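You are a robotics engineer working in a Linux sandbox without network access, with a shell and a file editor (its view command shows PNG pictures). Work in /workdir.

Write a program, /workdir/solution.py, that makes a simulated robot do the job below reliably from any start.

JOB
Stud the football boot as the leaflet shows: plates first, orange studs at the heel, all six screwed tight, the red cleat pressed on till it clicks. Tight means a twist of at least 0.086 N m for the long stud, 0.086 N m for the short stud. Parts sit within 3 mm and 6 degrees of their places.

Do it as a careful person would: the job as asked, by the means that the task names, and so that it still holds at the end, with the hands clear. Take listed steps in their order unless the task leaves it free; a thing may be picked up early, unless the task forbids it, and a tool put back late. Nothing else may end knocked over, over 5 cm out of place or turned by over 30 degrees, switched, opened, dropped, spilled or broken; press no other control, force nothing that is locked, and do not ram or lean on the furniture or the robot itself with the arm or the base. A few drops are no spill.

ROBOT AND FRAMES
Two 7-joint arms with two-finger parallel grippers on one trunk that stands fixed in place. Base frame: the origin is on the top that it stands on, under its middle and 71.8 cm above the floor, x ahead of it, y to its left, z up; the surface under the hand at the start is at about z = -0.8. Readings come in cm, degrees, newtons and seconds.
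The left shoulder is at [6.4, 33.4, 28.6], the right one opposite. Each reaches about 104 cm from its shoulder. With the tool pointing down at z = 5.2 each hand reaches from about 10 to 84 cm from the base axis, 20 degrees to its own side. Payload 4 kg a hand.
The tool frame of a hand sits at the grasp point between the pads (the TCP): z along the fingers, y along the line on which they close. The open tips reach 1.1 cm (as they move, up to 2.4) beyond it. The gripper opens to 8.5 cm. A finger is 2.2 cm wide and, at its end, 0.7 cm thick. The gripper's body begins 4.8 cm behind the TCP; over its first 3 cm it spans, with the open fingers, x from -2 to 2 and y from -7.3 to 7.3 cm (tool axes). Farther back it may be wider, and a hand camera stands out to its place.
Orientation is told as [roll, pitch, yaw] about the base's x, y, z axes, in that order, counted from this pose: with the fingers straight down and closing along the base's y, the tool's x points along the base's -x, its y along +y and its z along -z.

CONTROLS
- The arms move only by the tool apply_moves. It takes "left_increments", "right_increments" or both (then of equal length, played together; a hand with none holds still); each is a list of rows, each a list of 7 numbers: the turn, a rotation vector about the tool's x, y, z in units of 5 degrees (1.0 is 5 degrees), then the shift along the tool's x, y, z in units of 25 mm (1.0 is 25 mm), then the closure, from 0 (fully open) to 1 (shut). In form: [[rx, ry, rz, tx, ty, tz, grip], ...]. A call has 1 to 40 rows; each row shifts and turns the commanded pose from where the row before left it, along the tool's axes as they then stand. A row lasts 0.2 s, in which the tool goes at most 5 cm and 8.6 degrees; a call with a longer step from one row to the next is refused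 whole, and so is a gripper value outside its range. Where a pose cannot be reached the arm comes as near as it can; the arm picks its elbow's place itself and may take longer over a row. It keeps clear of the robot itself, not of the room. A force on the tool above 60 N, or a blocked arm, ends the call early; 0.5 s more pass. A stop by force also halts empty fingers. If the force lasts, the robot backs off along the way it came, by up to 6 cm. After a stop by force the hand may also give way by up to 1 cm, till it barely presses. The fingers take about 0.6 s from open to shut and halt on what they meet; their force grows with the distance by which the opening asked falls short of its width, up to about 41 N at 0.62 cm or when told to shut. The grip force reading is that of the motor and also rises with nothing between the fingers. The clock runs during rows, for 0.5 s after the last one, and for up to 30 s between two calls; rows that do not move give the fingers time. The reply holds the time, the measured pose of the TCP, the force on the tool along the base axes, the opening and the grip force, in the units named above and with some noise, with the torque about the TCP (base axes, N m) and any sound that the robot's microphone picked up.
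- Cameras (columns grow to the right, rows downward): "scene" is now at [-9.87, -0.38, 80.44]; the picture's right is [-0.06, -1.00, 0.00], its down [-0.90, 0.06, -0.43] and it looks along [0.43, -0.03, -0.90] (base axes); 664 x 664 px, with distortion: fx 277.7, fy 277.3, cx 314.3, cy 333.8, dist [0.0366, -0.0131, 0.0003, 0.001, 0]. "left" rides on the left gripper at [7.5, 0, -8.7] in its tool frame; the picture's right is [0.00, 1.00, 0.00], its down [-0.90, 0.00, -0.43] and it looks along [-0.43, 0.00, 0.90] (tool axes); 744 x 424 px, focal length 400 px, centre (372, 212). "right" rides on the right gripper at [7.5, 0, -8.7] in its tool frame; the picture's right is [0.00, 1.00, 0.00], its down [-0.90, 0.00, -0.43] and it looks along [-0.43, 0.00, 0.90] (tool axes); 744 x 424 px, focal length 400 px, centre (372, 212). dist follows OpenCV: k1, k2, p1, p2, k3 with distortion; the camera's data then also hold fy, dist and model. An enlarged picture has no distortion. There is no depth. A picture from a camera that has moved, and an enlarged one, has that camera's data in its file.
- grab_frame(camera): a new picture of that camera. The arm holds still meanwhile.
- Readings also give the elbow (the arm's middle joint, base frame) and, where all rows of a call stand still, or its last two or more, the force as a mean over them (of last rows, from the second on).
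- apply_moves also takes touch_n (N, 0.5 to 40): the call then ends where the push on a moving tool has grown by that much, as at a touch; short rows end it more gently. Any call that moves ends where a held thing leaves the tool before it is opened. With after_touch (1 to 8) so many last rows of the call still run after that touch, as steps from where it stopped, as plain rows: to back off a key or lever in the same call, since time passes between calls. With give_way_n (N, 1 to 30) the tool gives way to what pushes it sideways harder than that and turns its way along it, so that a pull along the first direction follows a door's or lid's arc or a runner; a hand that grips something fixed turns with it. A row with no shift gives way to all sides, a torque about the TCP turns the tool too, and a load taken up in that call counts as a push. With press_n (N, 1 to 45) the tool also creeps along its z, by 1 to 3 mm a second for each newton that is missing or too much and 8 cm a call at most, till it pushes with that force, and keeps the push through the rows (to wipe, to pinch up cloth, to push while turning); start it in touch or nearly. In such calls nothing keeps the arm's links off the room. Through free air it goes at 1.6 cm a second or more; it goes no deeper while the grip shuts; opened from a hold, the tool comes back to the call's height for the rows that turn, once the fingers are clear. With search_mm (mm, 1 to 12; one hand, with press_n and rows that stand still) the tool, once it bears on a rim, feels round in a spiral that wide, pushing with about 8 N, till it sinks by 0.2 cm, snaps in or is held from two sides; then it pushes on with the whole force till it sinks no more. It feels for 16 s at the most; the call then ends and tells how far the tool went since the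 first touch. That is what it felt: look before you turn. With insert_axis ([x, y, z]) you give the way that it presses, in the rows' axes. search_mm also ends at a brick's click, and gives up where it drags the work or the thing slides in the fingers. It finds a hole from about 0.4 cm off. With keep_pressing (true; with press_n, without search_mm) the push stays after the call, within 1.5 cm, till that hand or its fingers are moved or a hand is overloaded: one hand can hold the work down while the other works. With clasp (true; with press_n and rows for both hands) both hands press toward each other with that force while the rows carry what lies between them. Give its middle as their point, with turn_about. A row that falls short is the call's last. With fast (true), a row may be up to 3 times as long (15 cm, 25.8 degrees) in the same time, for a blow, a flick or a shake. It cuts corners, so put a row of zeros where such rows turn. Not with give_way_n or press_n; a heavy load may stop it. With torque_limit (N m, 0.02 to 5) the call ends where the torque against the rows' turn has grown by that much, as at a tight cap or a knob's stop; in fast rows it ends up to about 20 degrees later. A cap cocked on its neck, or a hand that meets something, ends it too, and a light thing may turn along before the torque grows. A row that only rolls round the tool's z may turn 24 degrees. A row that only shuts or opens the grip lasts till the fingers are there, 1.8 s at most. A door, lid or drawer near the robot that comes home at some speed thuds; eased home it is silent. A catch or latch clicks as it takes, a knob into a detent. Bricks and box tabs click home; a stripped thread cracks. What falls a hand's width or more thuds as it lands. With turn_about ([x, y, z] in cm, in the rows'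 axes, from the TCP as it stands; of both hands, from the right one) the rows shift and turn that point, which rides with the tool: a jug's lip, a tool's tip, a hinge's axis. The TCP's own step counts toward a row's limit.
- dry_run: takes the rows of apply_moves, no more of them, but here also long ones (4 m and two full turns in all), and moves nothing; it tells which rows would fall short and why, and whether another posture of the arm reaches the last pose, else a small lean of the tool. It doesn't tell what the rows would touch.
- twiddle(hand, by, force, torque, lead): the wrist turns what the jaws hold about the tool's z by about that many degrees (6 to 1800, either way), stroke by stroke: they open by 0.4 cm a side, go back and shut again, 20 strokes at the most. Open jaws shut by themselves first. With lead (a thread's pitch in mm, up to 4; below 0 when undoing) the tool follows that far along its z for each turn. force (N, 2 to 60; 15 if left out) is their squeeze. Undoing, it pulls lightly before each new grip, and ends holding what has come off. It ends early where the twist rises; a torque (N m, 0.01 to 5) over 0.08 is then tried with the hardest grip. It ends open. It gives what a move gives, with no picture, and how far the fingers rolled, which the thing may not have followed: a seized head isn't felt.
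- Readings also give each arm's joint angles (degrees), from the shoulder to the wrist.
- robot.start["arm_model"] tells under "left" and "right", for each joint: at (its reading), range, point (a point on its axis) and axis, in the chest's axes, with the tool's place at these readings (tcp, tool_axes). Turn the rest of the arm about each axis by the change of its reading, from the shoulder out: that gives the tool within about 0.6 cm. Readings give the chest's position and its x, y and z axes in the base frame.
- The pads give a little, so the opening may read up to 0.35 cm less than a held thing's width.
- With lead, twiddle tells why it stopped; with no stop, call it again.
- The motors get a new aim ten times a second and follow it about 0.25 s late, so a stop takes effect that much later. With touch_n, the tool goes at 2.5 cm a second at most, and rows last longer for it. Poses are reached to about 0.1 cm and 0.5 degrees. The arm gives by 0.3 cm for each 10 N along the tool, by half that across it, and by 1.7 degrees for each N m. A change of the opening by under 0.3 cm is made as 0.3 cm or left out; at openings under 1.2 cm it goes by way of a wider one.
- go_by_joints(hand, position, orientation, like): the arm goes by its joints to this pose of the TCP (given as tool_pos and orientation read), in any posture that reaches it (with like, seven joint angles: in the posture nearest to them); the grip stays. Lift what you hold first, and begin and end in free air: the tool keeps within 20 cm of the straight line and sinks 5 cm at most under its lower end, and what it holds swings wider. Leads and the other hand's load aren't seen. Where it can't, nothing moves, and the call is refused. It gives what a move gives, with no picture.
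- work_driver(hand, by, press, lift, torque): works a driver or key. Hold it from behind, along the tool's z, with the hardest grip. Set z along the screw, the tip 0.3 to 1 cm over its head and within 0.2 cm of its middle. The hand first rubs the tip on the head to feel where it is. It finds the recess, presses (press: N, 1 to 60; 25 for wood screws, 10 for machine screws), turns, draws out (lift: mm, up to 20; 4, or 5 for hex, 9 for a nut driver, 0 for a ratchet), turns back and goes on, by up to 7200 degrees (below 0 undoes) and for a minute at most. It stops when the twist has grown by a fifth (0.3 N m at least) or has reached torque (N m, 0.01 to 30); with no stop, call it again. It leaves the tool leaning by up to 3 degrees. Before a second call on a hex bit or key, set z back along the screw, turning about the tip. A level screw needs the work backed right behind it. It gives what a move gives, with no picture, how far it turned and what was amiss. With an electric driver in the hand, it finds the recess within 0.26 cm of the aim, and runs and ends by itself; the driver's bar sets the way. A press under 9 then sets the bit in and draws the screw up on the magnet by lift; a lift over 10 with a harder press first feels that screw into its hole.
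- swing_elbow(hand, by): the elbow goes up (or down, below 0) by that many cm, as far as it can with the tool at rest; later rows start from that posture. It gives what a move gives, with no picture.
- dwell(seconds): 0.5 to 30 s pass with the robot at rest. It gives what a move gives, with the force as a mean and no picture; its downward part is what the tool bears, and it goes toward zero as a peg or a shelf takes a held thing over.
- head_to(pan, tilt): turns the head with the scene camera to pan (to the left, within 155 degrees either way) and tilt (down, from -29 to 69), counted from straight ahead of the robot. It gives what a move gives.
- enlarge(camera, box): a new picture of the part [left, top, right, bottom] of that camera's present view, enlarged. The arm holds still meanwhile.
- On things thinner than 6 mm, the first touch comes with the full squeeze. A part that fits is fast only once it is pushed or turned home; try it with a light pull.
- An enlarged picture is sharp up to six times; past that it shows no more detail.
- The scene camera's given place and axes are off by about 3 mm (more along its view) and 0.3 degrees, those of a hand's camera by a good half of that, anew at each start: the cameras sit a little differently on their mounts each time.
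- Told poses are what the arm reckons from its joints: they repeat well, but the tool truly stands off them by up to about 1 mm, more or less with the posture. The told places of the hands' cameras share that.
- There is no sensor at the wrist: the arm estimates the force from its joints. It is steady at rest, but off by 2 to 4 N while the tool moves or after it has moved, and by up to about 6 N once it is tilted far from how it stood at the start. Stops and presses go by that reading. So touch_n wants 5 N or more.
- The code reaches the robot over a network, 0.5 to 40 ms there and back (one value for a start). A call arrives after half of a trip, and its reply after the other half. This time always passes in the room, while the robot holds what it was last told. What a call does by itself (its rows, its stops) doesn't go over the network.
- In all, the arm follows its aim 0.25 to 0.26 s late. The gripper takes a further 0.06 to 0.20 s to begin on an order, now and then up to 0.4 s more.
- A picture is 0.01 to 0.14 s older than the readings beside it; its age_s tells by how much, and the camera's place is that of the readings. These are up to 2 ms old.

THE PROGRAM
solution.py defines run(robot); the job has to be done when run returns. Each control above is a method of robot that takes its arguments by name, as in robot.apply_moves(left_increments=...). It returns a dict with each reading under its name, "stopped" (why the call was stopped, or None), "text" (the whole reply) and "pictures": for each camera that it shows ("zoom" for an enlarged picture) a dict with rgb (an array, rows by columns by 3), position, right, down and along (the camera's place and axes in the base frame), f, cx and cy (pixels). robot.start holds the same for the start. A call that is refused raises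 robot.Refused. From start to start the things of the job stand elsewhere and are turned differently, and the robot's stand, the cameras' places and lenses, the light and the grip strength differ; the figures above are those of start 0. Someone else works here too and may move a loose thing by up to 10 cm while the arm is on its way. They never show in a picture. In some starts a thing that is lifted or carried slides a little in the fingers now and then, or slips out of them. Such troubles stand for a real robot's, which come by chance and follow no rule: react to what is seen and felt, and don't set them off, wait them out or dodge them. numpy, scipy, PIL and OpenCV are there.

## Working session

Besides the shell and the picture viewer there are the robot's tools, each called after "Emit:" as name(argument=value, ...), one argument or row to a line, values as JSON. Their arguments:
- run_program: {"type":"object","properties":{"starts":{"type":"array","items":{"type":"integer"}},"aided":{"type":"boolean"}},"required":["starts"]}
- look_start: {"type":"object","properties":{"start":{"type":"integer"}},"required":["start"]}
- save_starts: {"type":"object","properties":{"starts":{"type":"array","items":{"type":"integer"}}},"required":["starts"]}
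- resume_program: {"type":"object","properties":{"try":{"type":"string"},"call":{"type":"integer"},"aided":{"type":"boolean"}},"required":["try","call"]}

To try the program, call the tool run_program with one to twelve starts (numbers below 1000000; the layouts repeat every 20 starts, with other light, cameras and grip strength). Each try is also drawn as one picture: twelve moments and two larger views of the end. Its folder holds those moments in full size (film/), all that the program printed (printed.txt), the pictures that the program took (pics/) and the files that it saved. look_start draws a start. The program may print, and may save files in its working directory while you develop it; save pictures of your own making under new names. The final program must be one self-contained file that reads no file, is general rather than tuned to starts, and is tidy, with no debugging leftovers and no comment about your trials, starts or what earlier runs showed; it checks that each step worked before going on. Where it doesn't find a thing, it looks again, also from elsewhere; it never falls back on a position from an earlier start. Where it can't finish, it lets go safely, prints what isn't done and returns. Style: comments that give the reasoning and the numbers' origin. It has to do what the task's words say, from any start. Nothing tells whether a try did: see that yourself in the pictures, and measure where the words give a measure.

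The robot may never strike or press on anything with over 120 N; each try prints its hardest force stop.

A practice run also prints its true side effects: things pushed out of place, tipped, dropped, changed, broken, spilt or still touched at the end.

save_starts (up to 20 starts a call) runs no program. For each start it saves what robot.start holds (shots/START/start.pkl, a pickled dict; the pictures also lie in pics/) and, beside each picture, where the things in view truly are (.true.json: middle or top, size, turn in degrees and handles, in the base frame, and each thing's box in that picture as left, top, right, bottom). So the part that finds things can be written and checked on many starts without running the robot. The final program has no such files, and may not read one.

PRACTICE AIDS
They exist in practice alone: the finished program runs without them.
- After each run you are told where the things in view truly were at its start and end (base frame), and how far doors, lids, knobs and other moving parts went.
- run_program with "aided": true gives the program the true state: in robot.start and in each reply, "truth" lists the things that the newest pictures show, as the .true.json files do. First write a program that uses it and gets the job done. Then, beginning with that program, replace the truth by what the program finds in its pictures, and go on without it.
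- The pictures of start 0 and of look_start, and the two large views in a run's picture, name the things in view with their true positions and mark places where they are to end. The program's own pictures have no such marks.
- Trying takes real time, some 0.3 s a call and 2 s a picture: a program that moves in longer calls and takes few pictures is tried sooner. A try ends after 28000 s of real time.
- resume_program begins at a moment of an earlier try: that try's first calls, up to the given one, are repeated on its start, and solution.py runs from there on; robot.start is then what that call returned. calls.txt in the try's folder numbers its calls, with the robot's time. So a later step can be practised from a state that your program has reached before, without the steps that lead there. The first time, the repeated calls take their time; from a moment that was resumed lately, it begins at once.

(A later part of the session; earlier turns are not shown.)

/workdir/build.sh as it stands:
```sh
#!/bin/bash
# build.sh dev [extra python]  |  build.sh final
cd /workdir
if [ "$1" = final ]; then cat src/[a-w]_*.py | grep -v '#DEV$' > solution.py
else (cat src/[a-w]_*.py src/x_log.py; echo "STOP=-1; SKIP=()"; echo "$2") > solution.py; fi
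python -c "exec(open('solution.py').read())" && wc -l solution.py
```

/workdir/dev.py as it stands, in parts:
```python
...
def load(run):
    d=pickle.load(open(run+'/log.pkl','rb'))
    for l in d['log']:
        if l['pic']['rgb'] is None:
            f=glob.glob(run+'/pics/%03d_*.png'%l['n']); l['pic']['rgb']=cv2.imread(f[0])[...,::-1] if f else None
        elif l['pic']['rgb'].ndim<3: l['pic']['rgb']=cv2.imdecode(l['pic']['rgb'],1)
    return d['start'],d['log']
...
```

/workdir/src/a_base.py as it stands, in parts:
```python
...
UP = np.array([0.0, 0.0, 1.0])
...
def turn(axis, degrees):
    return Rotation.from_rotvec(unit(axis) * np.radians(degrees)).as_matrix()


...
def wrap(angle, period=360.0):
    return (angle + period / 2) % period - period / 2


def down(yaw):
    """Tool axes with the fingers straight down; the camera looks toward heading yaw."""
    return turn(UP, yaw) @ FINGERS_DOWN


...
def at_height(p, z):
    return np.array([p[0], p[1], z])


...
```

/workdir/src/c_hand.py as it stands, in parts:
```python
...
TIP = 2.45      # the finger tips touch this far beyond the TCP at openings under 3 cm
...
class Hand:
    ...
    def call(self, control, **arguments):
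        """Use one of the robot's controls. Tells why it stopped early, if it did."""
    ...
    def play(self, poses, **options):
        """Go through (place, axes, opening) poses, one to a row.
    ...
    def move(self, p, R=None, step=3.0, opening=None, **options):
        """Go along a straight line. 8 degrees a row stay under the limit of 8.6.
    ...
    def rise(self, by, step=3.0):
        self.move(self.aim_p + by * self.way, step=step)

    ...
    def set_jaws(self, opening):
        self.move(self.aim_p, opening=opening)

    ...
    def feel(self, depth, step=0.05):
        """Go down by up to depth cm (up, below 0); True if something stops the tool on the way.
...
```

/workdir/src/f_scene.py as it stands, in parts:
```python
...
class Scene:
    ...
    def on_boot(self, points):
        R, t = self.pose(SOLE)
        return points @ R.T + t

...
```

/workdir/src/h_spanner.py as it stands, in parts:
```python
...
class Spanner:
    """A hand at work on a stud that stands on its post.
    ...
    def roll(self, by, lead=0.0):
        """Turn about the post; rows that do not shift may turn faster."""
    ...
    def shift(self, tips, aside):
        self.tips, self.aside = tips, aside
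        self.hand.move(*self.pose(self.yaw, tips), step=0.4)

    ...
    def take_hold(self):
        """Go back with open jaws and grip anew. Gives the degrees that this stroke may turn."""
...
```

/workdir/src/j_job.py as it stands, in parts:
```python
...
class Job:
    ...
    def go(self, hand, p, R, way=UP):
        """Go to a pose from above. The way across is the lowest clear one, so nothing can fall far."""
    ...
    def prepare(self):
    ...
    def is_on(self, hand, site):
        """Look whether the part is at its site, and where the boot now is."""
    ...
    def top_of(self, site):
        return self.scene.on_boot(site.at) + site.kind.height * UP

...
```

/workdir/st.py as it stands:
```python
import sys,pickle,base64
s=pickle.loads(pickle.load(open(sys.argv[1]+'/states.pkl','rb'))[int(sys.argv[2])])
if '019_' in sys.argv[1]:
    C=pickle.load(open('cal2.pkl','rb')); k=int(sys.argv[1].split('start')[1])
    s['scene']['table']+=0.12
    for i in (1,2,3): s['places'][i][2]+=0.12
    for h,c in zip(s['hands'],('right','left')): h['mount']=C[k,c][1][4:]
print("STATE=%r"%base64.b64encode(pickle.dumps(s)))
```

```bash
cd /workdir && cut -c1-330 runs/041_start301/trace.txt | tail -34
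```

```text
1464 2492.4 apply r 3  [25.01,9.89,20.59] [0.0,-0.2,-177.6] F [0.6,-0.3,1.5] T -0.04 g 2.36 0.1 q [56,28,-15,90,8,63,-70] long  [25.0,10.0,16.2] y-30.0 t0 
1465 2494.3 apply r 7  [25.01,9.88,18.5] [0.0,-0.2,-177.6] F [-1.1,0.0,-0.4] T -0.07 g 2.36 0.1 q [56,29,-15,92,8,60,-71] long  [25.0,10.0,16.2] y-30.0 t0 
1466 2496.2 apply r 7  [24.96,9.85,18.48] [-0.1,0.0,116.0] F [-0.8,-1.1,0.4] T -0.15 g 2.39 0.0 q [68,28,2,93,-1,59,-129] long  [25.0,10.0,16.2] y-30.0 t0 
1467 2497.2 apply r 2  [25.0,10.0,18.51] [-0.2,0.0,116.5] F [-0.4,0.9,0.6] T -0.05 g 1.76 20.4 q [68,28,2,93,-1,59,-128] long  [25.0,10.0,16.2] y-30.0 t0 
1468 2498.1 apply r 2  [25.02,10.02,18.5] [-0.2,0.1,110.7] F [0.7,2.3,0.7] T -0.12 g 1.76 20.6 q [69,28,4,93,-2,59,-134] long  [25.0,10.1,16.2] y-34.0 t0 
1469 2499.0 apply r 2  [25.06,10.02,18.49] [0.0,-0.4,104.6] F [-0.2,2.6,0.4] T -0.1 g 1.8 20.7 q [69,28,5,93,-3,59,-138] long  [25.0,10.1,16.2] y-37.0 t0 
1470 2499.9 apply r 2  [25.06,10.06,18.49] [-0.1,0.0,98.4] F [1.8,3.1,0.4] T -0.1 g 1.8 21.2 q [71,28,7,93,-4,59,-144] long  [25.0,10.2,16.2] y-42.0 t0 
1471 2500.8 apply r 2  [25.07,10.05,18.47] [-0.3,-0.2,92.5] F [1.3,3.6,0.3] T -0.07 g 1.8 21.8 q [72,28,8,93,-4,59,-150] long  [25.0,10.2,16.2] y-43.0 t0 
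1472 2501.7 apply r 2  [25.06,10.02,18.47] [-0.2,-0.4,86.5] F [1.6,3.4,0.2] T -0.04 g 1.8 21.6 q [73,28,10,93,-5,59,-155] long  [25.0,10.3,16.2] y-44.0 t0 
1473 2502.6 apply r 2  [25.04,9.99,18.47] [0.0,-0.3,80.4] F [1.2,3.0,0.4] T -0.09 g 1.76 20.5 q [74,28,11,93,-6,59,-160] long  [25.0,10.3,16.2] y-44.0 t0 
1474 2503.6 apply r 2  [24.99,9.97,18.45] [0.0,-0.2,74.5] F [0.5,4.3,0.3] T -0.11 g 1.73 19.3 q [75,28,13,93,-7,59,-165] long  [25.1,10.4,16.2] y-44.0 t0 
1475 2504.5 apply r 2  [24.94,9.97,18.44] [-0.1,-0.1,68.5] F [-0.2,3.5,-0.4] T -0.08 g 1.67 18.6 q [77,29,16,93,-9,59,-170] long  [25.1,10.4,16.2] y-43.0 t0 
1476 2505.6 apply r 2  [24.96,9.95,18.53] [-0.1,-0.1,68.4] F [-0.4,0.1,0.4] T -0.17 g 2.32 0.0 q [77,28,16,93,-9,59,-170] long  [25.1,10.5,16.2] y-43.0 t0 
1477 2506.5 apply r 2  [24.96,9.95,18.52] [-0.1,-0.1,68.4] F [-0.3,0.1,0.4] T -0.18 g 2.32 0.0 q [77,28,16,93,-9,59,-170] long  [25.1,10.5,16.2] y-43.0 t0 
1478 2508.2 apply r 6  [24.99,9.97,18.57] [-0.2,-0.1,116.6] F [-0.3,0.2,0.1] T -0.24 g 2.32 0.5 q [69,28,4,93,-2,59,-127] long  [25.1,10.5,16.2] y-43.0 t0 
1479 2509.2 apply r 2  [25.22,10.15,18.54] [-0.4,-0.1,116.2] F [3.8,4.4,1.1] T -0.21 g 1.67 20.1 q [69,28,4,92,-2,59,-128] long  [25.0,10.5,16.2] y-43.0 t0 
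1480 2510.1 apply r 2  [25.17,10.17,18.53] [-0.5,-0.4,110.4] F [2.3,5.5,-0.4] T -0.14 g 1.67 20.7 q [70,28,6,93,-3,58,-133] long  [25.0,10.5,16.2] y-44.0 t0 
1481 2511.0 apply r 2  [25.15,10.17,18.5] [-0.1,-0.3,104.5] F [1.9,4.4,0.6] T -0.03 g 1.73 21.3 q [71,28,7,92,-4,59,-138] long  [25.0,10.6,16.2] y-48.0 t0 
1482 2511.9 apply r 2  [25.11,10.18,18.47] [-0.1,-0.1,98.7] F [2.3,5.3,0.2] T -0.01 g 1.73 20.6 q [72,28,9,92,-5,59,-143] long  [25.0,10.7,16.2] y-53.0 t0 
1483 2512.9 apply r 2  [25.05,10.18,18.46] [-0.1,-0.5,92.3] F [1.0,5.4,0.8] T -0.03 g 1.76 21.6 q [73,28,10,93,-6,59,-148] long  [25.0,10.8,16.2] y-55.0 t0 
1484 2514.3 apply r 2  [25.04,10.23,18.46] [0.1,-0.4,86.4] F [2.3,4.7,0.7] T -0.08 g 1.76 21.3 q [74,29,12,93,-7,59,-154] long  [25.0,10.9,16.2] y-57.0 t0 
1485 2515.2 apply r 2  [24.98,10.21,18.44] [0.1,-0.2,80.5] F [1.3,6.1,0.6] T 0.0 g 1.8 22.1 q [75,29,13,93,-8,59,-159] long  [25.0,10.9,16.2] y-57.0 t0 
1486 2516.1 apply r 2  [24.89,10.18,18.43] [0.2,-0.4,74.5] F [-0.7,4.2,0.9] T 0.03 g 1.8 21.7 q [76,29,15,93,-8,59,-164] long  [25.1,11.0,16.2] y-57.0 t0 
1487 2517.0 apply r 2  [24.8,10.15,18.43] [0.2,-0.3,68.4] F [-0.6,4.3,0.6] T -0.03 g 1.76 20.9 q [77,29,16,93,-9,59,-169] long  [25.1,11.0,16.2] y-57.0 t0 
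1488 2517.9 apply r 2  [24.85,10.13,18.47] [0.0,0.2,68.4] F [-0.8,0.2,-0.3] T -0.03 g 2.36 0.0 q [77,29,16,93,-9,60,-170] long  [25.1,11.0,16.2] y-57.0 t0 
1489 2518.8 apply r 2  [24.84,10.12,18.46] [0.0,0.2,68.4] F [-0.6,0.4,-0.3] T -0.03 g 2.36 0.1 q [77,29,16,93,-9,60,-170] long  [25.1,11.0,16.2] y-57.0 t0 
1490 2520.6 apply r 6  [25.17,10.11,18.52] [0.0,0.0,116.3] F [3.4,0.0,-1.4] T -0.14 g 2.45 1.8 q [69,28,5,92,-3,59,-127] long  [25.1,11.0,16.2] y-57.0 t0 
1491 2521.5 apply r 2  [24.8,10.42,18.56] [-0.7,-0.4,116.6] F [3.5,5.7,0.6] T -0.21 g 1.76 20.8 q [70,28,5,93,-2,58,-128] long  [24.4,11.2,16.2] y-55.0 t0 
1492 2522.4 apply r 2  [24.66,10.36,18.54] [-0.3,-0.4,110.6] F [1.9,4.2,1.4] T -0.2 g 1.73 18.6 q [71,28,6,93,-4,59,-133] long  [24.3,11.3,16.2] y-54.0 t0 
1493 2523.3 apply r 2  [24.59,10.33,18.49] [-0.2,-0.5,104.9] F [-0.5,5.1,1.7] T -0.12 g 1.67 17.7 q [72,28,8,93,-4,59,-138] long  [24.3,11.3,16.2] y-54.0 t0 
1494 2524.2 apply r 2  [24.54,10.28,18.47] [0.1,-0.6,98.7] F [0.9,5.4,0.9] T -0.03 g 1.67 17.6 q [72,28,9,93,-5,59,-143] long  [24.3,11.4,16.2] y-55.0 t0 
1495 2525.1 apply r 2  [24.49,10.27,18.46] [0.0,-0.3,92.9] F [-1.3,3.3,0.9] T -0.04 g 1.73 17.5 q [74,28,10,93,-6,59,-148] long  [24.3,11.5,16.2] y-56.0 t0 
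1496 2526.1 apply r 2  [24.3,9.94,18.49] [0.3,0.3,86.7] F [-4.4,-2.4,3.0] T -0.02 g 1.4 10.6 q [75,28,12,93,-7,60,-154] long  [24.4,11.5,16.2] y-57.0 t0 
1497 2527.4 apply r 2  [24.21,9.82,18.42] [0.4,0.4,81.0] F [-0.5,-1.7,2.1] T -0.13 g 1.08 0.0 q [76,28,14,93,-8,60,-159] long  [24.4,11.6,16.2] y-57.0 t0 ['stopped in row 2 (right hand): the held thing left the tool; the commanded pose is now the measured one']
```

```bash
cd /workdir && cat > e17.py <<'E'
def stud(J,k): return min(J.robot.truth,key=lambda t:np.linalg.norm(t['centre']-J.at[k]))
def rel(J,k):
    b=[t for t in J.robot.truth if t['name']=='football boot']
    return stud(J,k)['yaw']-b[0]['yaw']
def series(J,k,squeezes,swing=34):
    sc=J.scene; h=J.hands[0]; site=sc.sites[k]
    h.set_jaws(Spanner.LOOSE); S=Spanner(h,sc,site); S.yaw=S.beside
    S.post[:2]=np.array(stud(J,k)['centre'][:2])+J.off
    J.go(h,S.post+(TIP+3)*UP,down(S.yaw))
    for sq in squeezes:
        sign=np.sign(sq) or 1; S.swing=swing*sign; S.shut=S.width-0.45-(abs(sq)-19)*0.02 if abs(sq)<40 else 0
        S.post[:2]=np.array(stud(J,k)['centre'][:2])+J.off
        S.take_hold()
        if not sq: S.set_jaws(S.LOOSE)
        g=[h.gap]; t=[]; a=[]; qs=[]; y0=rel(J,k)
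        for _ in range(6):
            S.roll(-swing/3*sign); g.append(h.gap); t.append(J.robot.last['right_wrist_torque'][2]); a.append(int(wrap(y0-rel(J,k)))); qs.append(h.squeeze)
        S.set_jaws(S.LOOSE)
        for j in J.at: J.at[j]=np.array(stud(J,j)['centre'])
        print(' ',''.join(str(int(round((x-1.6)/0.033))) for x in g) if sq else 'free',round(np.mean(qs)),np.round(100*np.array(t)).astype(int),a,J.at[k])
    h.rise(3)
def hold(J,point,force):
    l=J.hands[1]; R=turn(np.array([1.,0,0]),-20)@down(182); l.set_jaws(0.0)
    p=point-TIP*R[:,2]
    if l.p[2]>30: J.go(l,p+4*UP,R)
    l.move(p+1.0*UP,R); l.feel(2)
    if force: l.play([(l.aim_p,l.aim_R,0.0)]*10,press_n=force,keep_pressing=True,insert_axis=(-l.aim_R[2]).tolist())
    print('hold',l.force,l.p)
def free(J):
    l=J.hands[1]; print('was',J.robot.last['left_force']); l.aim_p=l.p; l.rise(3)
def exp(J):
    J.prepare(); sc=J.scene; r,l=J.hands
    J.is_on(r,sc.sites[7]); J.at={k:sc.on_boot(sc.sites[k].at)+UP for k in (5,7)}
    J.off=J.at[7][:2]-stud(J,7)['centre'][:2]
    J.park=lambda but=None:None
    series(J,7,[0,0,22])
    for i in range(3):
        hold(J,at_height(J.at[5],J.top_of(sc.sites[5])[2]),30)
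        series(J,7,[22,22,22])
        free(J)
    series(J,7,[22])
Job.run=exp
E
./build.sh dev "$(python st.py runs/034_start301 1457)
$(cat e17.py)"; sed -n 1,75p src/a_base.py
```

```text
2337 solution.py
import collections
import contextlib
import functools
import itertools
import re

import cv2
import numpy as np
from scipy.optimize import least_squares
from scipy.spatial import ConvexHull
from scipy.spatial.transform import Rotation

UP = np.array([0.0, 0.0, 1.0])
FINGERS_DOWN = np.diag([-1.0, 1.0, -1.0])


class Trouble(Exception):
    """A step did not work; the message says which."""


# ---------------------------------------------------------------- geometry

def unit(v):
    v = np.asarray(v, float)
    return v / np.linalg.norm(v, axis=-1, keepdims=True)


def turn(axis, degrees):
    return Rotation.from_rotvec(unit(axis) * np.radians(degrees)).as_matrix()


def turn_by(vector):
    """Rotation matrix of a rotation vector in degrees."""
    return cv2.Rodrigues(np.radians(np.asarray(vector, float)))[0]


def turn_between(a, b):
    """Rotation vector (degrees, in a's axes) that takes the axes a to the axes b."""
    return np.degrees(Rotation.from_matrix(a.T @ b).as_rotvec())


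def level(heading):
    return np.array([np.cos(np.radians(heading)), np.sin(np.radians(heading)), 0.0])


def heading_of(v):
    return float(np.degrees(np.arctan2(v[1], v[0])))


def wrap(angle, period=360.0):
    return (angle + period / 2) % period - period / 2


def down(yaw):
    """Tool axes with the fingers straight down; the camera looks toward heading yaw."""
    return turn(UP, yaw) @ FINGERS_DOWN


def leaning(lean):
    """Tool axes leant about the closing line; above 0 the camera goes up."""
    return turn([0, 1, 0], lean) @ FINGERS_DOWN


def at_height(p, z):
    return np.array([p[0], p[1], z])


OVER_BOOT = 22.0    # at this TCP height the fingers, and a part in them, clear the studded sole


def above(p, z, way):
    """The point at height z on the way up from p, which runs along `way` till it is over the boot."""
    return at_height(p + max(min(z, OVER_BOOT) - p[2], 0) * way, z)
```

Emit:
resume_program(
  try="034_start301",
  call=1457,
  aided=true,
)

```text
start 301: the program ran to its end; ended at 2731 s after 180 calls; force stops 2, the hardest at 60 N; side effects: none; picture: runs/042_start301/film.png
truly, at the start (base frame, cm): football boot middle [23.5, 3.1, 7.9], turned -85.0 degrees; black stud plate middle [26.3, 21.7, 2.4], turned -88.0 degrees; blue stud plate middle [31.1, 29.9, 2.4], turned -88.0 degrees; green stud plate middle [21.1, 29.5, 2.4], turned -88.0 degrees; long stud middle [27.6, -34.8, 0.9], turned -16.0 degrees; long stud middle [34.1, -14.6, 1.7], turned -85.0 degrees; short stud middle [23.0, -18.9, 1.4], turned -18.0 degrees; short stud middle [38.5, -31.7, 0.7], turned 170.0 degrees; short stud middle [25.4, -13.6, 1.4], turned 153.0 degrees; short stud middle [28.6, -21.1, 1.4], turned -85.0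 degrees; centre cleat middle [33.5, -23.3, 1.5], turned -170.0 degrees; football boot leaflet middle [51.6, -24.3, 13.1], turned -88.0 degrees; right insole middle [58.7, 20.3, 0.5], turned 11.0 degrees; left insole middle [58.1, 21.1, 0.1], turned 13.0 degrees; boot stud board middle [28.6, -21.1, 0.3], turned -85.0 degrees; yellow toothbrush middle [50.7, 29.9, 0.6], turned 20.0 degrees
truly, at the end (base frame, cm): football boot middle [26.9, -1.7, 7.9], turned -88.0 degrees; black stud plate middle [26.7, 7.0, 15.4], turned -88.0 degrees; blue stud plate middle [27.1, -5.0, 15.4], turned -88.0 degrees; green stud plate middle [27.3, -10.6, 15.4], turned -88.0 degrees; long stud middle [28.6, 7.2, 16.2], turned -22.0 degrees; long stud middle [24.7, 7.0, 16.2], turned -122.0 degrees; short stud middle [29.7, -4.8, 16.0], turned 56.0 degrees; short stud middle [29.3, -10.4, 16.0], turned 22.0 degrees; short stud middle [25.1, -10.6, 16.0], turned 116.0 degrees; short stud middle [24.3, -5.0, 16.0], turned -120.0 degrees; centre cleat middle [26.9, -0.5, 15.7], turned 177.0 degrees; sticker middle [34.0, 7.0, -0.1], turned -76.0 degrees; stud plate board middle [26.2, 25.7, 0.9], turned -88.0 degrees; boot stud board middle [28.7, -21.7, 0.3], turned -88.0 degrees; football boot leaflet middle [51.6, -24.3, 13.1], turned -88.0 degrees; yellow toothbrush middle [50.7, 29.9, 0.6], turned 20.0 degrees
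truly, parts that move: lamp head turns from 0 (shut) to 30 (open) degrees: 0.1 at the start, 0.1 to 0.1 on the way, 0.1 at the end; lamp switch turns from 0 (shut) to 60 (open) degrees: 60 at the start, 60 to 60 on the way, 60 at the end; right desk drawer slides from 0 (shut) to 260 (open) mm: 0 at the start, 0 to 0 on the way, 0 at the end
  free 0 [-16  -8   5  -3  -7 -12] [0, 0, 0, 0, 0, 0] [26.3 -2.  16. ]
  free 0 [-12 -20 -12   0  -8  -8] [0, 0, 0, 0, 0, 0] [26.3 -2.  16. ]
  6642456 19 [-9 -9 -7  2 -8 -8] [1, 1, 4, 12, 16, 21] [26.6 -2.3 16. ]
hold [-2.4  0.3  1.4] [25.51 10.69 19.59]
  2466425 20 [ -6  -3  -4 -10   3   6] [0, 3, 4, 5, 5, 8] [27.  -2.5 16. ]
  5242222 19 [-10   6 -10  -4  -4  -4] [0, 6, 21, 33, 45, 56] [27.2 -2.7 16. ]
  6652222 20 [ -9 -13 -14  -2  -3  -7] [7, 12, 14, 25, 34, 45] [27.5 -2.8 16. ]
was [-2.6, -0.4, 0.1]
hold [-5.1  7.8 28.6] [26.31 10.09 19.5 ]
  6522222 20 [ -8  -7   3  -8 -20  -9] [6, 4, 13, 24, 35, 46] [27.7 -3.  16. ]
  6522222 20 [ -4 -13   1 -14 -12  -3] [0, 0, 9, 22, 33, 44] [28.1 -3.2 16. ]
  6522456 20 [ -5  -4   5 -11  -5  -3] [1, 1, 10, 18, 26, 26] [28.3 -3.4 16. ]
was [-1.9, 0.2, 1.1]
hold [-2.8  8.9 26.5] [27.19  9.54 19.49]
  2565256 21 [ 9  2  0 -9  0 -9] [0, 0, 0, 0, 0, 0] [28.9 -4.1 16. ]
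  2565256 21 [ -1 -12  -4 -19  -2  -4] [1, 2, 2, 1, 1, 1] [29.5 -4.6 15.7]
  2565256 19 [15  3 -2 -8  5 11] [1, 1, 1, 1, 1, 1] [29.5 -4.7 15.6]
was [-3.3, 5.8, 15.3]
  2565256 20 [ 12  -1 -15  -7   7   1] [1, 1, 1, 0, 1, 1] [29.7 -4.8 16. ]
clock 2731.1 real 549 cpu 2
```

```bash
cd /workdir && grep -i "heard\|stopped" runs/042_start301/trace.txt | cut -c1-330; sed 's/ q \[[^]]*\]//' runs/042_start301/trace.txt | awk '$1>=1486 && $1<=1545' | cut -c1-150; grep -ih "heard" runs/0[23]*/trace.txt | sed 's/.*heard/heard/' | cut -c1-60 | sed 's/[0-9.]//g' | sort | uniq -c
```

```text
1505 2549.5 apply l 10 {'press_n': 30} [25.51,10.69,19.59] [20.4,-0.6,-178.5] F [-2.4,0.3,1.4] T -0.03 g 0.0 24.8 q [16,1,-15,134,-29,38,-10] long  [25.4,9.7,16.2] y-29.0 t0 ['stopped in row 7 (left hand): the force on the tool passed its limit at 60 N (the readings are from after the stop); the commanded pose is now the measure
1547 2607.7 apply r 2  [27.53,-2.84,20.84] [0.0,0.1,148.2] F [-0.8,-0.2,0.1] T -0.14 g 2.32 0.2 q [51,15,-4,108,1,56,-88] short [27.5,-2.8,16.0] y173.0 t0 ['stopped in row 1 (left hand): the force on the tool passed its limit at 60 N (the readings are from after the stop); the commanded pose is now the measured one']
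1486 2518.3 apply r 3  [26.68,-2.17,17.84] [-0.2,-0.1,148.2] F [-0.7,-0.2,-0.2] T -0.08 g 2.32 0.1 short [26.3,-2.0,16.0] y-58.0 t0 
1487 2519.2 apply r 2  [26.67,-2.17,17.83] [-0.2,-0.1,148.2] F [-0.6,-0.3,-0.2] T -0.08 g 2.32 0.0 short [26.3,-2.0,16.0] y-58.0 t0 
1488 2520.2 apply r 2  [26.68,-2.17,17.84] [-0.2,-0.1,148.2] F [-0.7,-0.3,-0.2] T -0.09 g 2.32 0.1 short [26.3,-2.0,16.0] y-58.0 t0 
1489 2522.7 apply r 10  [26.69,-1.85,17.84] [0.1,0.0,-143.7] F [-0.7,-1.1,1.4] T -0.09 g 2.32 0.0 short [26.3,-2.0,16.0] y-58.0 t0 
1490 2523.6 apply r 2  [26.65,-1.8,17.84] [0.1,0.0,-143.6] F [-0.8,-0.6,2.2] T -0.01 g 1.8 20.0 short [26.3,-2.0,16.0] y-58.0 t0 
1491 2524.7 apply r 3  [26.74,-1.9,17.84] [0.1,0.1,-155.2] F [2.2,0.8,2.6] T -0.09 g 1.8 21.0 short [26.3,-2.0,16.0] y-59.0 t0 
1492 2525.8 apply r 3  [26.75,-2.01,17.84] [0.1,-0.2,-166.7] F [0.3,-2.8,1.4] T -0.09 g 1.73 18.3 short [26.3,-2.1,16.0] y-59.0 t0 
1493 2526.9 apply r 3  [26.76,-2.13,17.85] [0.1,-0.1,-177.5] F [2.5,-3.7,1.0] T -0.07 g 1.67 17.6 short [26.4,-2.1,16.0] y-62.0 t0 
1494 2528.0 apply r 3  [26.72,-2.21,17.86] [0.1,0.0,170.9] F [1.2,-3.0,0.7] T 0.02 g 1.73 18.4 short [26.4,-2.1,16.0] y-70.0 t0 
1495 2529.2 apply r 3  [26.72,-2.3,17.83] [0.3,0.0,159.6] F [0.1,-4.5,1.0] T -0.08 g 1.76 19.8 short [26.5,-2.2,16.0] y-74.0 t0 
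1496 2530.3 apply r 3  [26.68,-2.33,17.8] [0.2,0.2,148.1] F [0.7,-4.6,-0.2] T -0.08 g 1.8 20.3 short [26.6,-2.2,16.0] y-79.0 t0 
1497 2531.5 apply r 2  [26.67,-2.19,17.81] [-0.2,-0.1,148.1] F [-0.2,-1.8,0.1] T -0.13 g 2.32 0.1 short [26.6,-2.3,16.0] y-79.0 t0 
1498 2532.6 apply r 3  [26.62,-2.14,20.88] [-0.3,-0.1,148.1] F [-0.3,-0.2,-0.3] T -0.3 g 2.32 0.0 short [26.6,-2.3,16.0] y-79.0 t0 
1499 2533.5 apply l 2  [35.71,62.68,48.01] [0.0,-0.2,-135.2] F [-0.8,-0.3,0.6] T -0.04 g 0.0 25.1 lamp  [62.1,48.9,34.2] yNone tNone 
1500 2537.9 apply l 19  [25.24,10.57,33.16] [20.1,-0.7,-178.4] F [-0.1,0.5,-1.0] T -0.06 g 0.0 24.4 long  [25.4,9.7,16.2] y-30.0 t0 
1501 2539.4 apply l 5  [25.24,10.53,23.53] [20.1,-0.8,-178.5] F [-2.0,0.0,1.8] T 0.09 g 0.0 24.8 long  [25.4,9.7,16.2] y-30.0 t0 
1502 2540.3 apply l 2  [25.3,10.51,20.55] [20.1,-0.7,-178.4] F [-0.5,-0.9,1.1] T 0.1 g 0.0 24.5 long  [25.4,9.7,16.2] y-30.0 t0 
1503 2546.1 apply l 40 {'touch_n': 5} [25.27,10.58,19.59] [20.1,-0.8,-178.5] F [-1.5,-0.2,0.7] T 0.09 g 0.0 24.8 long  [25.4,9.7,16.2] y-30.0 t0 ['tou
1504 2547.7 apply l 24 {'touch_n': 5} [25.31,10.49,19.6] [20.1,-0.8,-178.5] F [-1.3,1.2,1.8] T 0.03 g 0.0 24.9 long  [25.4,9.7,16.2] y-29.0 t0 ['touch
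1505 2549.5 apply l 10 {'press_n': 30} [25.51,10.69,19.59] [20.4,-0.6,-178.5] F [-2.4,0.3,1.4] T -0.03 g 0.0 24.8 long  [25.4,9.7,16.2] y-29.0 t0 ['st
1506 2550.4 apply r 2  [26.62,-2.15,20.84] [-0.2,-0.1,148.1] F [-0.4,-0.2,-0.2] T -0.32 g 2.32 0.0 short [26.6,-2.3,16.0] y-79.0 t0 
1507 2552.4 apply r 7  [26.66,-2.27,20.83] [-0.1,0.0,-177.8] F [-1.4,0.5,0.6] T -0.14 g 2.32 0.1 short [26.6,-2.3,16.0] y-79.0 t0 
1508 2553.3 apply r 2  [26.68,-2.37,20.6] [-0.1,0.0,-177.8] F [-1.3,-0.2,0.3] T -0.05 g 2.32 0.1 short [26.6,-2.3,16.0] y-79.0 t0 
1509 2554.2 apply r 2  [26.68,-2.36,20.62] [-0.1,0.0,-177.8] F [-1.2,-0.2,0.3] T -0.03 g 2.32 0.0 short [26.6,-2.3,16.0] y-79.0 t0 
1510 2556.5 apply r 9  [26.9,-2.34,17.86] [-0.1,0.0,-177.8] F [-0.3,0.7,1.5] T 0.11 g 2.32 0.0 short [26.6,-2.3,16.0] y-79.0 t0 
1511 2558.2 apply r 6  [26.96,-2.19,17.81] [0.0,0.1,-144.0] F [-0.3,-0.9,0.5] T -0.08 g 2.32 0.0 short [26.6,-2.3,16.0] y-79.0 t0 
1512 2559.5 apply r 2  [27.02,-2.11,17.83] [0.0,0.2,-144.2] F [2.4,-0.9,-0.1] T -0.12 g 1.67 20.4 short [26.7,-2.3,16.0] y-78.0 t0 
1513 2560.6 apply r 3  [26.99,-2.26,17.84] [0.1,0.1,-154.8] F [0.7,-4.2,2.2] T -0.06 g 1.73 21.4 short [26.7,-2.3,16.0] y-79.0 t0 
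1514 2562.3 apply r 3  [27.08,-2.36,17.83] [0.1,0.4,-166.6] F [2.1,-3.4,0.5] T -0.03 g 1.8 20.7 short [26.8,-2.4,16.0] y-82.0 t0 
1515 2563.4 apply r 3  [27.06,-2.47,17.79] [0.0,0.1,-177.9] F [-0.6,-5.7,5.9] T -0.04 g 1.8 21.2 short [26.9,-2.4,16.0] y-83.0 t0 
1516 2564.5 apply r 3  [27.01,-2.51,17.8] [0.2,0.2,170.5] F [0.1,-3.9,1.2] T -0.1 g 1.73 18.6 short [26.9,-2.5,16.0] y-84.0 t0 
1517 2565.6 apply r 3  [27.0,-2.55,17.8] [0.0,0.1,159.6] F [0.4,-3.5,1.6] T 0.03 g 1.67 17.9 short [26.9,-2.5,16.0] y-84.0 t0 
1518 2566.7 apply r 3  [26.95,-2.53,17.81] [0.1,0.1,148.2] F [0.0,-3.8,0.5] T 0.06 g 1.76 20.2 short [27.0,-2.5,16.0] y-87.0 t0 
1519 2567.8 apply r 2  [26.96,-2.47,17.85] [-0.1,0.0,148.1] F [-0.1,-0.4,0.3] T -0.09 g 2.39 0.0 short [27.0,-2.5,16.0] y-87.0 t0 
1520 2568.9 apply r 3  [27.33,-2.63,17.82] [-0.1,0.0,148.2] F [-0.1,-0.4,0.5] T -0.11 g 2.39 0.0 short [27.0,-2.5,16.0] y-87.0 t0 
1521 2571.4 apply r 10  [27.32,-2.38,17.86] [0.2,0.1,-143.8] F [-0.5,-1.2,0.6] T -0.07 g 2.39 0.0 short [27.0,-2.5,16.0] y-87.0 t0 
1522 2572.4 apply r 2  [27.37,-2.34,17.87] [0.0,0.5,-143.9] F [1.0,-2.8,2.8] T -0.08 g 1.76 17.0 short [27.0,-2.5,16.0] y-86.0 t0 
1523 2574.0 apply r 3  [27.46,-2.44,17.89] [-0.1,0.3,-155.2] F [1.1,-2.3,1.3] T -0.1 g 1.67 18.5 short [27.1,-2.6,16.0] y-86.0 t0 
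1524 2575.1 apply r 3  [27.49,-2.55,17.88] [0.2,0.1,-166.4] F [1.7,-3.7,1.0] T 0.06 g 1.73 19.6 short [27.1,-2.6,16.0] y-93.0 t0 
1525 2576.2 apply r 3  [27.47,-2.63,17.84] [0.1,0.3,-177.7] F [1.9,-3.0,3.4] T -0.1 g 1.67 18.7 short [27.1,-2.6,16.0] y-108.0 t0 
1526 2577.3 apply r 3  [27.49,-2.73,17.82] [0.0,0.1,170.5] F [2.0,-3.7,1.7] T -0.04 g 1.67 18.8 short [27.1,-2.6,16.0] y-120.0 t0 
1527 2578.4 apply r 3  [27.48,-2.79,17.85] [0.1,0.3,159.0] F [1.6,-4.5,1.0] T -0.04 g 1.67 19.1 short [27.2,-2.6,16.0] y-132.0 t0 
1528 2579.5 apply r 3  [27.48,-2.88,17.83] [0.0,0.2,147.9] F [1.8,-4.9,2.3] T -0.04 g 1.67 18.8 short [27.2,-2.7,15.9] y-143.0 t0 
1529 2581.1 apply r 2  [27.49,-2.88,17.84] [0.0,0.2,147.9] F [-0.5,-0.1,0.7] T -0.07 g 2.32 0.1 short [27.2,-2.7,16.0] y-143.0 t0 
1530 2582.0 apply r 2  [27.59,-2.89,17.84] [0.0,0.2,147.9] F [-0.9,-0.4,0.9] T -0.09 g 2.32 0.1 short [27.2,-2.7,16.0] y-143.0 t0 
1531 2584.5 apply r 10  [27.51,-2.5,17.85] [0.0,0.2,-143.8] F [-0.1,-0.6,-0.5] T -0.12 g 2.32 0.1 short [27.2,-2.7,16.0] y-143.0 t0 
1532 2585.4 apply r 2  [27.54,-2.53,17.88] [0.0,0.2,-143.8] F [0.0,-1.3,1.5] T -0.04 g 1.8 20.6 short [27.2,-2.7,16.0] y-143.0 t0 
1533 2586.5 apply r 3  [27.63,-2.64,17.88] [-0.2,0.1,-155.4] F [0.7,-0.9,1.7] T -0.09 g 1.8 20.5 short [27.3,-2.7,16.0] y-149.0 t0 
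1534 2587.6 apply r 3  [27.67,-2.73,17.86] [0.0,0.0,-166.7] F [1.3,-3.2,1.1] T -0.13 g 1.76 19.2 short [27.3,-2.8,16.0] y-154.0 t0 
1535 2588.8 apply r 3  [27.65,-2.81,17.84] [-0.1,0.1,-178.0] F [-0.5,-3.4,0.9] T -0.14 g 1.67 16.1 short [27.4,-2.8,15.9] y-156.0 t0 
1536 2589.9 apply r 3  [27.65,-2.86,17.84] [0.0,0.3,170.5] F [1.3,-2.9,1.7] T -0.02 g 1.67 20.2 short [27.4,-2.8,15.9] y-167.0 t0 
1537 2591.0 apply r 3  [27.64,-2.91,17.83] [0.1,0.1,159.4] F [0.5,-3.7,2.6] T -0.03 g 1.67 21.4 short [27.4,-2.8,15.9] y-176.0 t0 
1538 2592.1 apply r 3  [27.63,-2.94,17.82] [0.0,0.2,148.2] F [1.5,-2.9,0.5] T -0.07 g 1.67 21.0 short [27.4,-2.8,15.9] y173.0 t0 
1539 2593.6 apply r 2  [27.64,-2.95,17.82] [0.0,0.1,148.2] F [-0.4,0.3,-0.1] T -0.14 g 2.32 0.0 short [27.5,-2.8,16.0] y173.0 t0 
1540 2594.7 apply r 3  [27.53,-2.84,20.85] [0.0,0.1,148.2] F [-0.9,-0.3,0.1] T -0.15 g 2.32 0.1 short [27.5,-2.8,16.0] y173.0 t0 
1541 2595.8 apply l 3  [25.45,10.71,22.53] [20.4,-0.5,-178.4] F [-0.4,-0.4,-0.9] T 0.06 g 0.0 25.2 long  [26.2,9.1,16.2] y-29.0 t0 
1542 2596.8 apply l 2  [25.46,10.71,22.53] [20.4,-0.5,-178.5] F [-0.5,-0.8,-0.9] T 0.06 g 0.0 24.9 long  [26.2,9.1,16.2] y-29.0 t0 
1543 2597.7 apply l 2  [26.07,9.95,20.4] [19.9,-0.5,-177.9] F [-1.4,1.5,1.1] T 0.08 g 0.0 24.8 long  [26.2,9.1,16.2] y-29.0 t0 
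1544 2602.7 apply l 40 {'touch_n': 5} [26.15,9.97,19.6] [19.9,-0.5,-177.9] F [-0.7,-0.1,1.8] T -0.11 g 0.0 25.3 long  [26.2,9.1,16.2] y-29.0 t0 ['touc
1545 2604.5 apply l 24 {'touch_n': 5} [26.23,9.91,19.59] [19.9,-0.5,-177.9] F [-1.3,0.2,2.5] T -0.01 g 0.0 24.9 long  [26.2,9.1,16.2] y-29.0 t0 ['touc
     34 heard: snap']
      1 heard: thud','stopped in row  (left hand): the held thing l
      3 heard: thud','stopped in row  (right hand): the held thing
      6 heard: thud','stopped in row  (right hand): the held thing 
    156 heard: thud']
      1 heard: thud,thud','stopped in row  (left hand): the held th
      5 heard: thud,thud']
      1 heard: thud,thud,thud']
```

```bash
cd /workdir && cat > e18.py <<'E'
def stud(J,k): return min(J.robot.truth,key=lambda t:np.linalg.norm(t['centre']-J.at[k]))
def rel(J,k):
    b=[t for t in J.robot.truth if t['name']=='football boot']
    return stud(J,k)['yaw']-b[0]['yaw']
def series(J,k,squeezes,swing=34):
    sc=J.scene; h=J.hands[0]; site=sc.sites[k]
    J.is_on(h,site); J.at={k:sc.on_boot(site.at)+UP}; J.off=J.at[k][:2]-stud(J,k)['centre'][:2]
    h.set_jaws(Spanner.LOOSE); S=Spanner(h,sc,site); S.yaw=S.beside; print('\nsite',k,stud(J,k)['centre'],end=' ')
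    J.go(h,S.post+(TIP+3)*UP,down(S.yaw)); tot=0
    for sq in squeezes:
        S.swing=swing; S.middle=S.beside+swing-135; S.shut=S.width-0.45-(abs(sq)-19)*0.02 if abs(sq)<40 else 0
        S.post[:2]=np.array(stud(J,k)['centre'][:2])+J.off
        y0=rel(J,k); S.take_hold(); S.roll(-2*swing); q=h.squeeze
        S.set_jaws(S.LOOSE); tot+=int(wrap(y0-rel(J,k)))
        J.at[k]=np.array(stud(J,k)['centre'])
        print('%dN:%d'%(q,tot),end=' ')
    print(stud(J,k)['centre'],stud(J,k)['foot_top_z'],end='')
    h.rise(3)
def exp(J):
    J.prepare()
    for k,sq,sw in ((6,26,34),(7,41,34),(4,26,34),(5,33,34),(8,26,24)):
        try: series(J,k,[sq]*9,sw)
        except Trouble as e: print(e); J.hands[0].set_jaws(2.4); J.hands[0].rise(3)
Job.run=exp
E
./build.sh dev "$(python st.py runs/034_start301 1457)
$(cat e18.py)"
```

```text
2319 solution.py
```

Emit:
resume_program(
  try="034_start301",
  call=1457,
  aided=true,
)

```text
start 301: the program ran to its end; ended at 2913 s after 282 calls; force stops 0; side effects: none; picture: runs/043_start301/film.png
truly, at the start (base frame, cm): football boot middle [23.5, 3.1, 7.9], turned -85.0 degrees; black stud plate middle [26.3, 21.7, 2.4], turned -88.0 degrees; blue stud plate middle [31.1, 29.9, 2.4], turned -88.0 degrees; green stud plate middle [21.1, 29.5, 2.4], turned -88.0 degrees; long stud middle [27.6, -34.8, 0.9], turned -16.0 degrees; long stud middle [34.1, -14.6, 1.7], turned -85.0 degrees; short stud middle [23.0, -18.9, 1.4], turned -18.0 degrees; short stud middle [38.5, -31.7, 0.7], turned 170.0 degrees; short stud middle [25.4, -13.6, 1.4], turned 153.0 degrees; short stud middle [28.6, -21.1, 1.4], turned -85.0 degrees; centre cleat middle [33.5, -23.3, 1.5], turned -170.0 degrees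; football boot leaflet middle [51.6, -24.3, 13.1], turned -88.0 degrees; right insole middle [58.7, 20.3, 0.5], turned 11.0 degrees; left insole middle [58.1, 21.1, 0.1], turned 13.0 degrees; boot stud board middle [28.6, -21.1, 0.3], turned -85.0 degrees; yellow toothbrush middle [50.7, 29.9, 0.6], turned 20.0 degrees
truly, at the end (base frame, cm): football boot middle [23.2, 1.7, 7.9], turned -93.0 degrees; black stud plate middle [23.6, 10.4, 15.4], turned -93.0 degrees; blue stud plate middle [22.9, -1.6, 15.4], turned -93.0 degrees; green stud plate middle [22.8, -7.1, 15.4], turned -93.0 degrees; long stud middle [25.6, 10.3, 16.2], turned -119.0 degrees; long stud middle [21.7, 10.6, 16.2], turned 156.0 degrees; short stud middle [25.7, -1.7, 16.0], turned 155.0 degrees; short stud middle [24.8, -7.2, 16.0], turned 17.0 degrees; short stud middle [20.6, -7.0, 16.0], turned 26.0 degrees; short stud middle [20.3, -1.4, 16.0], turned 169.0 degrees; centre cleat middle [23.2, 2.9, 15.7], turned 172.0 degrees; boot stud board middle [28.7, -21.2, 0.3], turned -87.0 degrees; sticker middle [34.0, 7.0, -0.1], turned -76.0 degrees; lamp head middle [62.1, 48.9, 34.2], turned to 0.1 degrees (shut 0.0, open 30.0); lamp switch middle [67.0, 51.4, 41.5], turned to 60.0 degrees (shut 0.0, open 60.0); right desk drawer middle [6.2, -21.4, -9.6], slid to 0.0 (shut 0.0, open 26.0)
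truly, parts that move: lamp head turns from 0 (shut) to 30 (open) degrees: 0.1 at the start, 0.1 to 0.1 on the way, 0.1 at the end; lamp switch turns from 0 (shut) to 60 (open) degrees: 60 at the start, 60 to 60 on the way, 60 at the end; right desk drawer slides from 0 (shut) to 260 (open) mm: 0 at the start, 0 to 0 on the way, 0 at the end

site 6 [20.8, -2.2, 16.0] 21N:7 21N:16 18N:22 19N:35 21N:41 22N:55 17N:65 20N:65 20N:67 [19.2, -3.2, 16.0] [15.2, 16.7]
site 7 [24.6, -3.2, 16.0] 34N:11 34N:22 34N:30 34N:39 34N:43 34N:79 34N:128 34N:144 34N:144 [25.7, -4.3, 16.0] [15.2, 16.7]
site 4 [21.4, 7.8, 16.2] 17N:25 20N:36 21N:48 19N:56 20N:58 17N:66 17N:67 17N:68 20N:78 [20.8, 9.7, 16.2] [15.2, 17.2]
site 5 [24.7, 9.6, 16.2] 22N:18 22N:30 24N:41 28N:51 26N:60 22N:66 21N:68 22N:76 27N:84 [26.0, 11.4, 16.2] [15.2, 17.2]
site 8 [20.9, -5.9, 16.0] 20N:5 20N:27 19N:68 19N:79 20N:82 20N:83 20N:84 21N:85 20N:85 [20.6, -7.0, 16.0] [15.2, 16.7]clock 2912.7 real 701 cpu 4
```

```bash
cd /workdir && cat > t64.py <<'E'
import pickle,glob,numpy as np,collections
G=collections.defaultdict(list)
for r in sorted(glob.glob('runs/034_*')+glob.glob('runs/028_*')):
    L=pickle.load(open(r+'/log.pkl','rb'))['log']
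    first=[e for e in L if e['tag']=='hover long stud']
    for tag,e in (('end',L[-1]),('before studs',first and first[0])):
        if not e: continue
        T=e['truth']; b=[t for t in T if t['name']=='football boot']
        if not b: continue
        b=b[0]; base=(b['foot_top_z'][0]+b['foot_top_z'][1]+b['centre'][2])/3
        G['boot height'].append(b['foot_top_z'][1]-b['foot_top_z'][0])
        for t in T:
            if t['centre'][2]>14 and t['centre'][2]<18 and 'size' in t and t['size'][0]<3:
                G[tag+' '+t['name']].append((sum(t['foot_top_z'])+t['centre'][2])/3-t['size'][2]/2-base)
for k,v in sorted(G.items()): print(k,len(v),np.round([np.mean(v),np.std(v)],3))
E
python t64.py; sed -n '/^class Site/,/^class Scene/p' src/f_scene.py | head -50; ls start0 start0/pics; ls runs/043_start301/film runs/043_start301/pics
```

```text
before studs black stud plate 21 [6.931 0.016]
before studs blue stud plate 21 [6.931 0.016]
before studs centre cleat 19 [6.946 0.029]
before studs green stud plate 21 [6.931 0.016]
boot height 43 [16.135  0.048]
end black stud plate 21 [6.913 0.025]
end blue stud plate 21 [6.913 0.025]
end centre cleat 19 [6.944 0.029]
end green stud plate 21 [6.913 0.025]
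end long stud 42 [7.317 0.035]
end short stud 84 [7.313 0.025]
class Site:
    """The place of one part in the boot's frame.

    filled: the part is there; fast: it has been screwed tight or has clicked; done: it has passed all checks.
    """

    def __init__(self, name, kind, at, plate=None):
        self.name, self.kind, self.at, self.plate = name, kind, np.array(at, float), plate
        self.tries = 0
        self.clear()

    def clear(self):
        self.filled = self.fast = self.done = False
        self.turned = 0.0

    @property
    def to_go(self):
        """How far a stud should still be above its seat, by the degrees that it has been turned."""
        return max(THREAD - self.turned * PITCH / 360, 0) if self.plate else 0

    @property
    def part(self):
        return Part(self.kind, np.eye(3), self.at + self.to_go * UP)


def leaflet_sites():
    """The leaflet's steps in its order: the plates, the cleat, the long studs, the short ones."""
    sites = [Site(plate.name, plate, (plate.x, 0, SEAT)) for plate in (GREEN, BLUE, BLACK)]
    sites.append(Site(CLEAT.name, CLEAT, (0, 0, SEAT)))
    for stud, plate in ((LONG, BLACK), (SHORT, BLUE), (SHORT, GREEN)):
        sites += [Site(f"{which} {stud.name} on the {plate.name}", stud,
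                       (plate.x, side * plate.half, SEAT + PLATE_THICKNESS), plate)
                  for which, side in (("first", -1), ("second", 1))]
    return sites


class Scene:
start0:
pics

start0/pics:
000_left.json
000_left.png
000_right.json
000_right.png
000_scene.json
000_scene.png
runs/043_start301/film:
00_2482s.png
01_2482s.png
02_2613s.png
03_2613s.png
04_2613s.png
05_2751s.png
06_2751s.png
07_2897s.png
08_2897s.png
09_2897s.png
10_2913s.png
11_2913s.png

runs/043_start301/pics:
1535_zoom.json
1535_zoom.png
1589_zoom.json
1589_zoom.png
1644_zoom.json
1644_zoom.png
1697_zoom.json
1697_zoom.png
1700_right.json
1700_right.png
1704_zoom.json
1704_zoom.png
1758_zoom.json
1758_zoom.png
1761_right.json
1761_right.png
1765_zoom.json
1765_zoom.png
```

```bash
cd /workdir && cat > e19.py <<'E'
def stud(J,k): return min(J.robot.truth,key=lambda t:np.linalg.norm(t['centre']-J.at[k]))
def rel(J,k):
    b=[t for t in J.robot.truth if t['name']=='football boot']
    return stud(J,k)['yaw']-b[0]['yaw']
def series(J,k,jobs):
    sc=J.scene; h=J.hands[0]; site=sc.sites[k]
    J.is_on(h,site); J.at={k:sc.on_boot(site.at)+UP}; J.off=J.at[k][:2]-stud(J,k)['centre'][:2]
    h.set_jaws(Spanner.LOOSE); S=Spanner(h,sc,site); print('site',k,stud(J,k)['centre'])
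    for kw in jobs:
        S.post[:2]=np.array(stud(J,k)['centre'][:2])+J.off; S.yaw=S.middle
        h.set_jaws(S.LOOSE); J.go(h,S.post+(TIP+3)*UP,down(S.yaw)); S.shift(0.86,0)
        y0=rel(J,k); t0=J.robot.last['clock']
        h.call(J.robot.twiddle,hand='right',**kw); h.aim_p,h.aim_R,h.opening=h.p,h.R,2.5
        J.at[k]=np.array(stud(J,k)['centre'])
        print(kw,int(y0-rel(J,k))%360,round(J.robot.last['clock']-t0),J.at[k],stud(J,k)['foot_top_z'],[l for l in J.robot.last['text'].split('\n') if not l.startswith(('left_','right_','chest','head ','clock'))])
        h.rise(3)
def exp(J):
    J.prepare()
    series(J,4,[dict(by=-120,force=30,lead=-0.8),dict(by=360,lead=0.8,torque=0.1),dict(by=360,lead=0.8,torque=0.15),dict(by=360,lead=0.8,torque=0.25),dict(by=360,lead=0.8,torque=0.4),dict(by=360,lead=0.8,torque=0.8)])
Job.run=exp
E
./build.sh dev "$(python st.py runs/034_start301 1457)
$(cat e19.py)"
cat > t65.py <<'E'
import pickle,glob,numpy as np,collections
for r in sorted(glob.glob('runs/034_*')+glob.glob('runs/028_*')):
    L=pickle.load(open(r+'/log.pkl','rb'))['log']
    sites=[(int(l.split()[0]),l.split('SITE')[1].strip()) for l in open(r+'/notes.txt') if ' SITE ' in l]
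    prev={}; out=[]
    for e in L:
        for t in e['truth'] or []:
            if ('plate' in t['name'] or 'cleat' in t['name']) and 'size' in t and t['centre'][2]>14 and e['tag'].startswith('check'):
                z=(t['centre'][2],*t['foot_top_z'])
                if t['name'] in prev and prev[t['name']]!=z: out.append((t['name'][:5],round(sum(z)-sum(prev[t['name']]),1),e['n'],[s for s in sites if s[0]<=e['n']][-1][1].replace(' stud on the','')))
                prev[t['name']]=z
    print(r[5:],out)
E
python t65.py
```

```text
2315 solution.py
028_start0 [('centr', -0.3, 336, 'first long black plate')]
028_start102 [('centr', -0.6, 288, 'first long black plate')]
028_start104 [('centr', -0.3, 293, 'first long black plate')]
028_start105 [('centr', -0.3, 379, 'first long black plate'), ('black', -0.1, 483, 'first long black plate'), ('blue ', -0.1, 707, 'first short blue plate'), ('green', -0.1, 1118, 'first short green plate')]
028_start106 [('centr', -0.3, 365, 'first long black plate'), ('black', -0.1, 445, 'first long black plate'), ('blue ', -0.1, 749, 'first short blue plate'), ('green', -0.1, 1139, 'first short green plate')]
028_start108 [('centr', -0.3, 654, 'first long black plate')]
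028_start111 [('centr', -0.3, 353, 'first long black plate')]
028_start112 [('centr', -0.3, 349, 'first long black plate'), ('black', -0.2, 430, 'first long black plate'), ('blue ', -0.2, 732, 'first short blue plate'), ('green', -0.2, 1234, 'first short green plate')]
028_start118 []
028_start119 []
034_start301 [('centr', -0.3, 297, 'first long black plate'), ('black', -0.2, 378, 'first long black plate'), ('blue ', -0.2, 724, 'first short blue plate'), ('green', -0.2, 1160, 'first short green plate')]
034_start303 [('centr', -0.3, 304, 'first long black plate'), ('black', -0.1, 406, 'first long black plate'), ('blue ', -0.1, 684, 'first short blue plate'), ('green', -0.1, 1123, 'first short green plate')]
034_start307 [('centr', -0.3, 300, 'first long black plate'), ('black', -0.2, 404, 'first long black plate'), ('blue ', -0.2, 721, 'first short blue plate'), ('green', -0.2, 1141, 'first short green plate')]
034_start309 [('centr', -0.3, 298, 'first long black plate')]
034_start310 []
034_start313 [('centr', -0.3, 342, 'first long black plate'), ('centr', -0.1, 604, 'second long black plate')]
034_start314 [('centr', -0.3, 298, 'first long black plate')]
034_start315 [('centr', -0.3, 298, 'first long black plate'), ('black', -0.2, 378, 'first long black plate'), ('blue ', -0.2, 695, 'first short blue plate'), ('green', -0.2, 1139, 'first short green plate')]
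034_start316 [('centr', -0.3, 300, 'first long black plate')]
034_start317 [('centr', -0.3, 328, 'first long black plate')]
034_start318 [('centr', -0.3, 298, 'first long black plate')]
034_start319 [('centr', -0.3, 414, 'first long black plate')]
```

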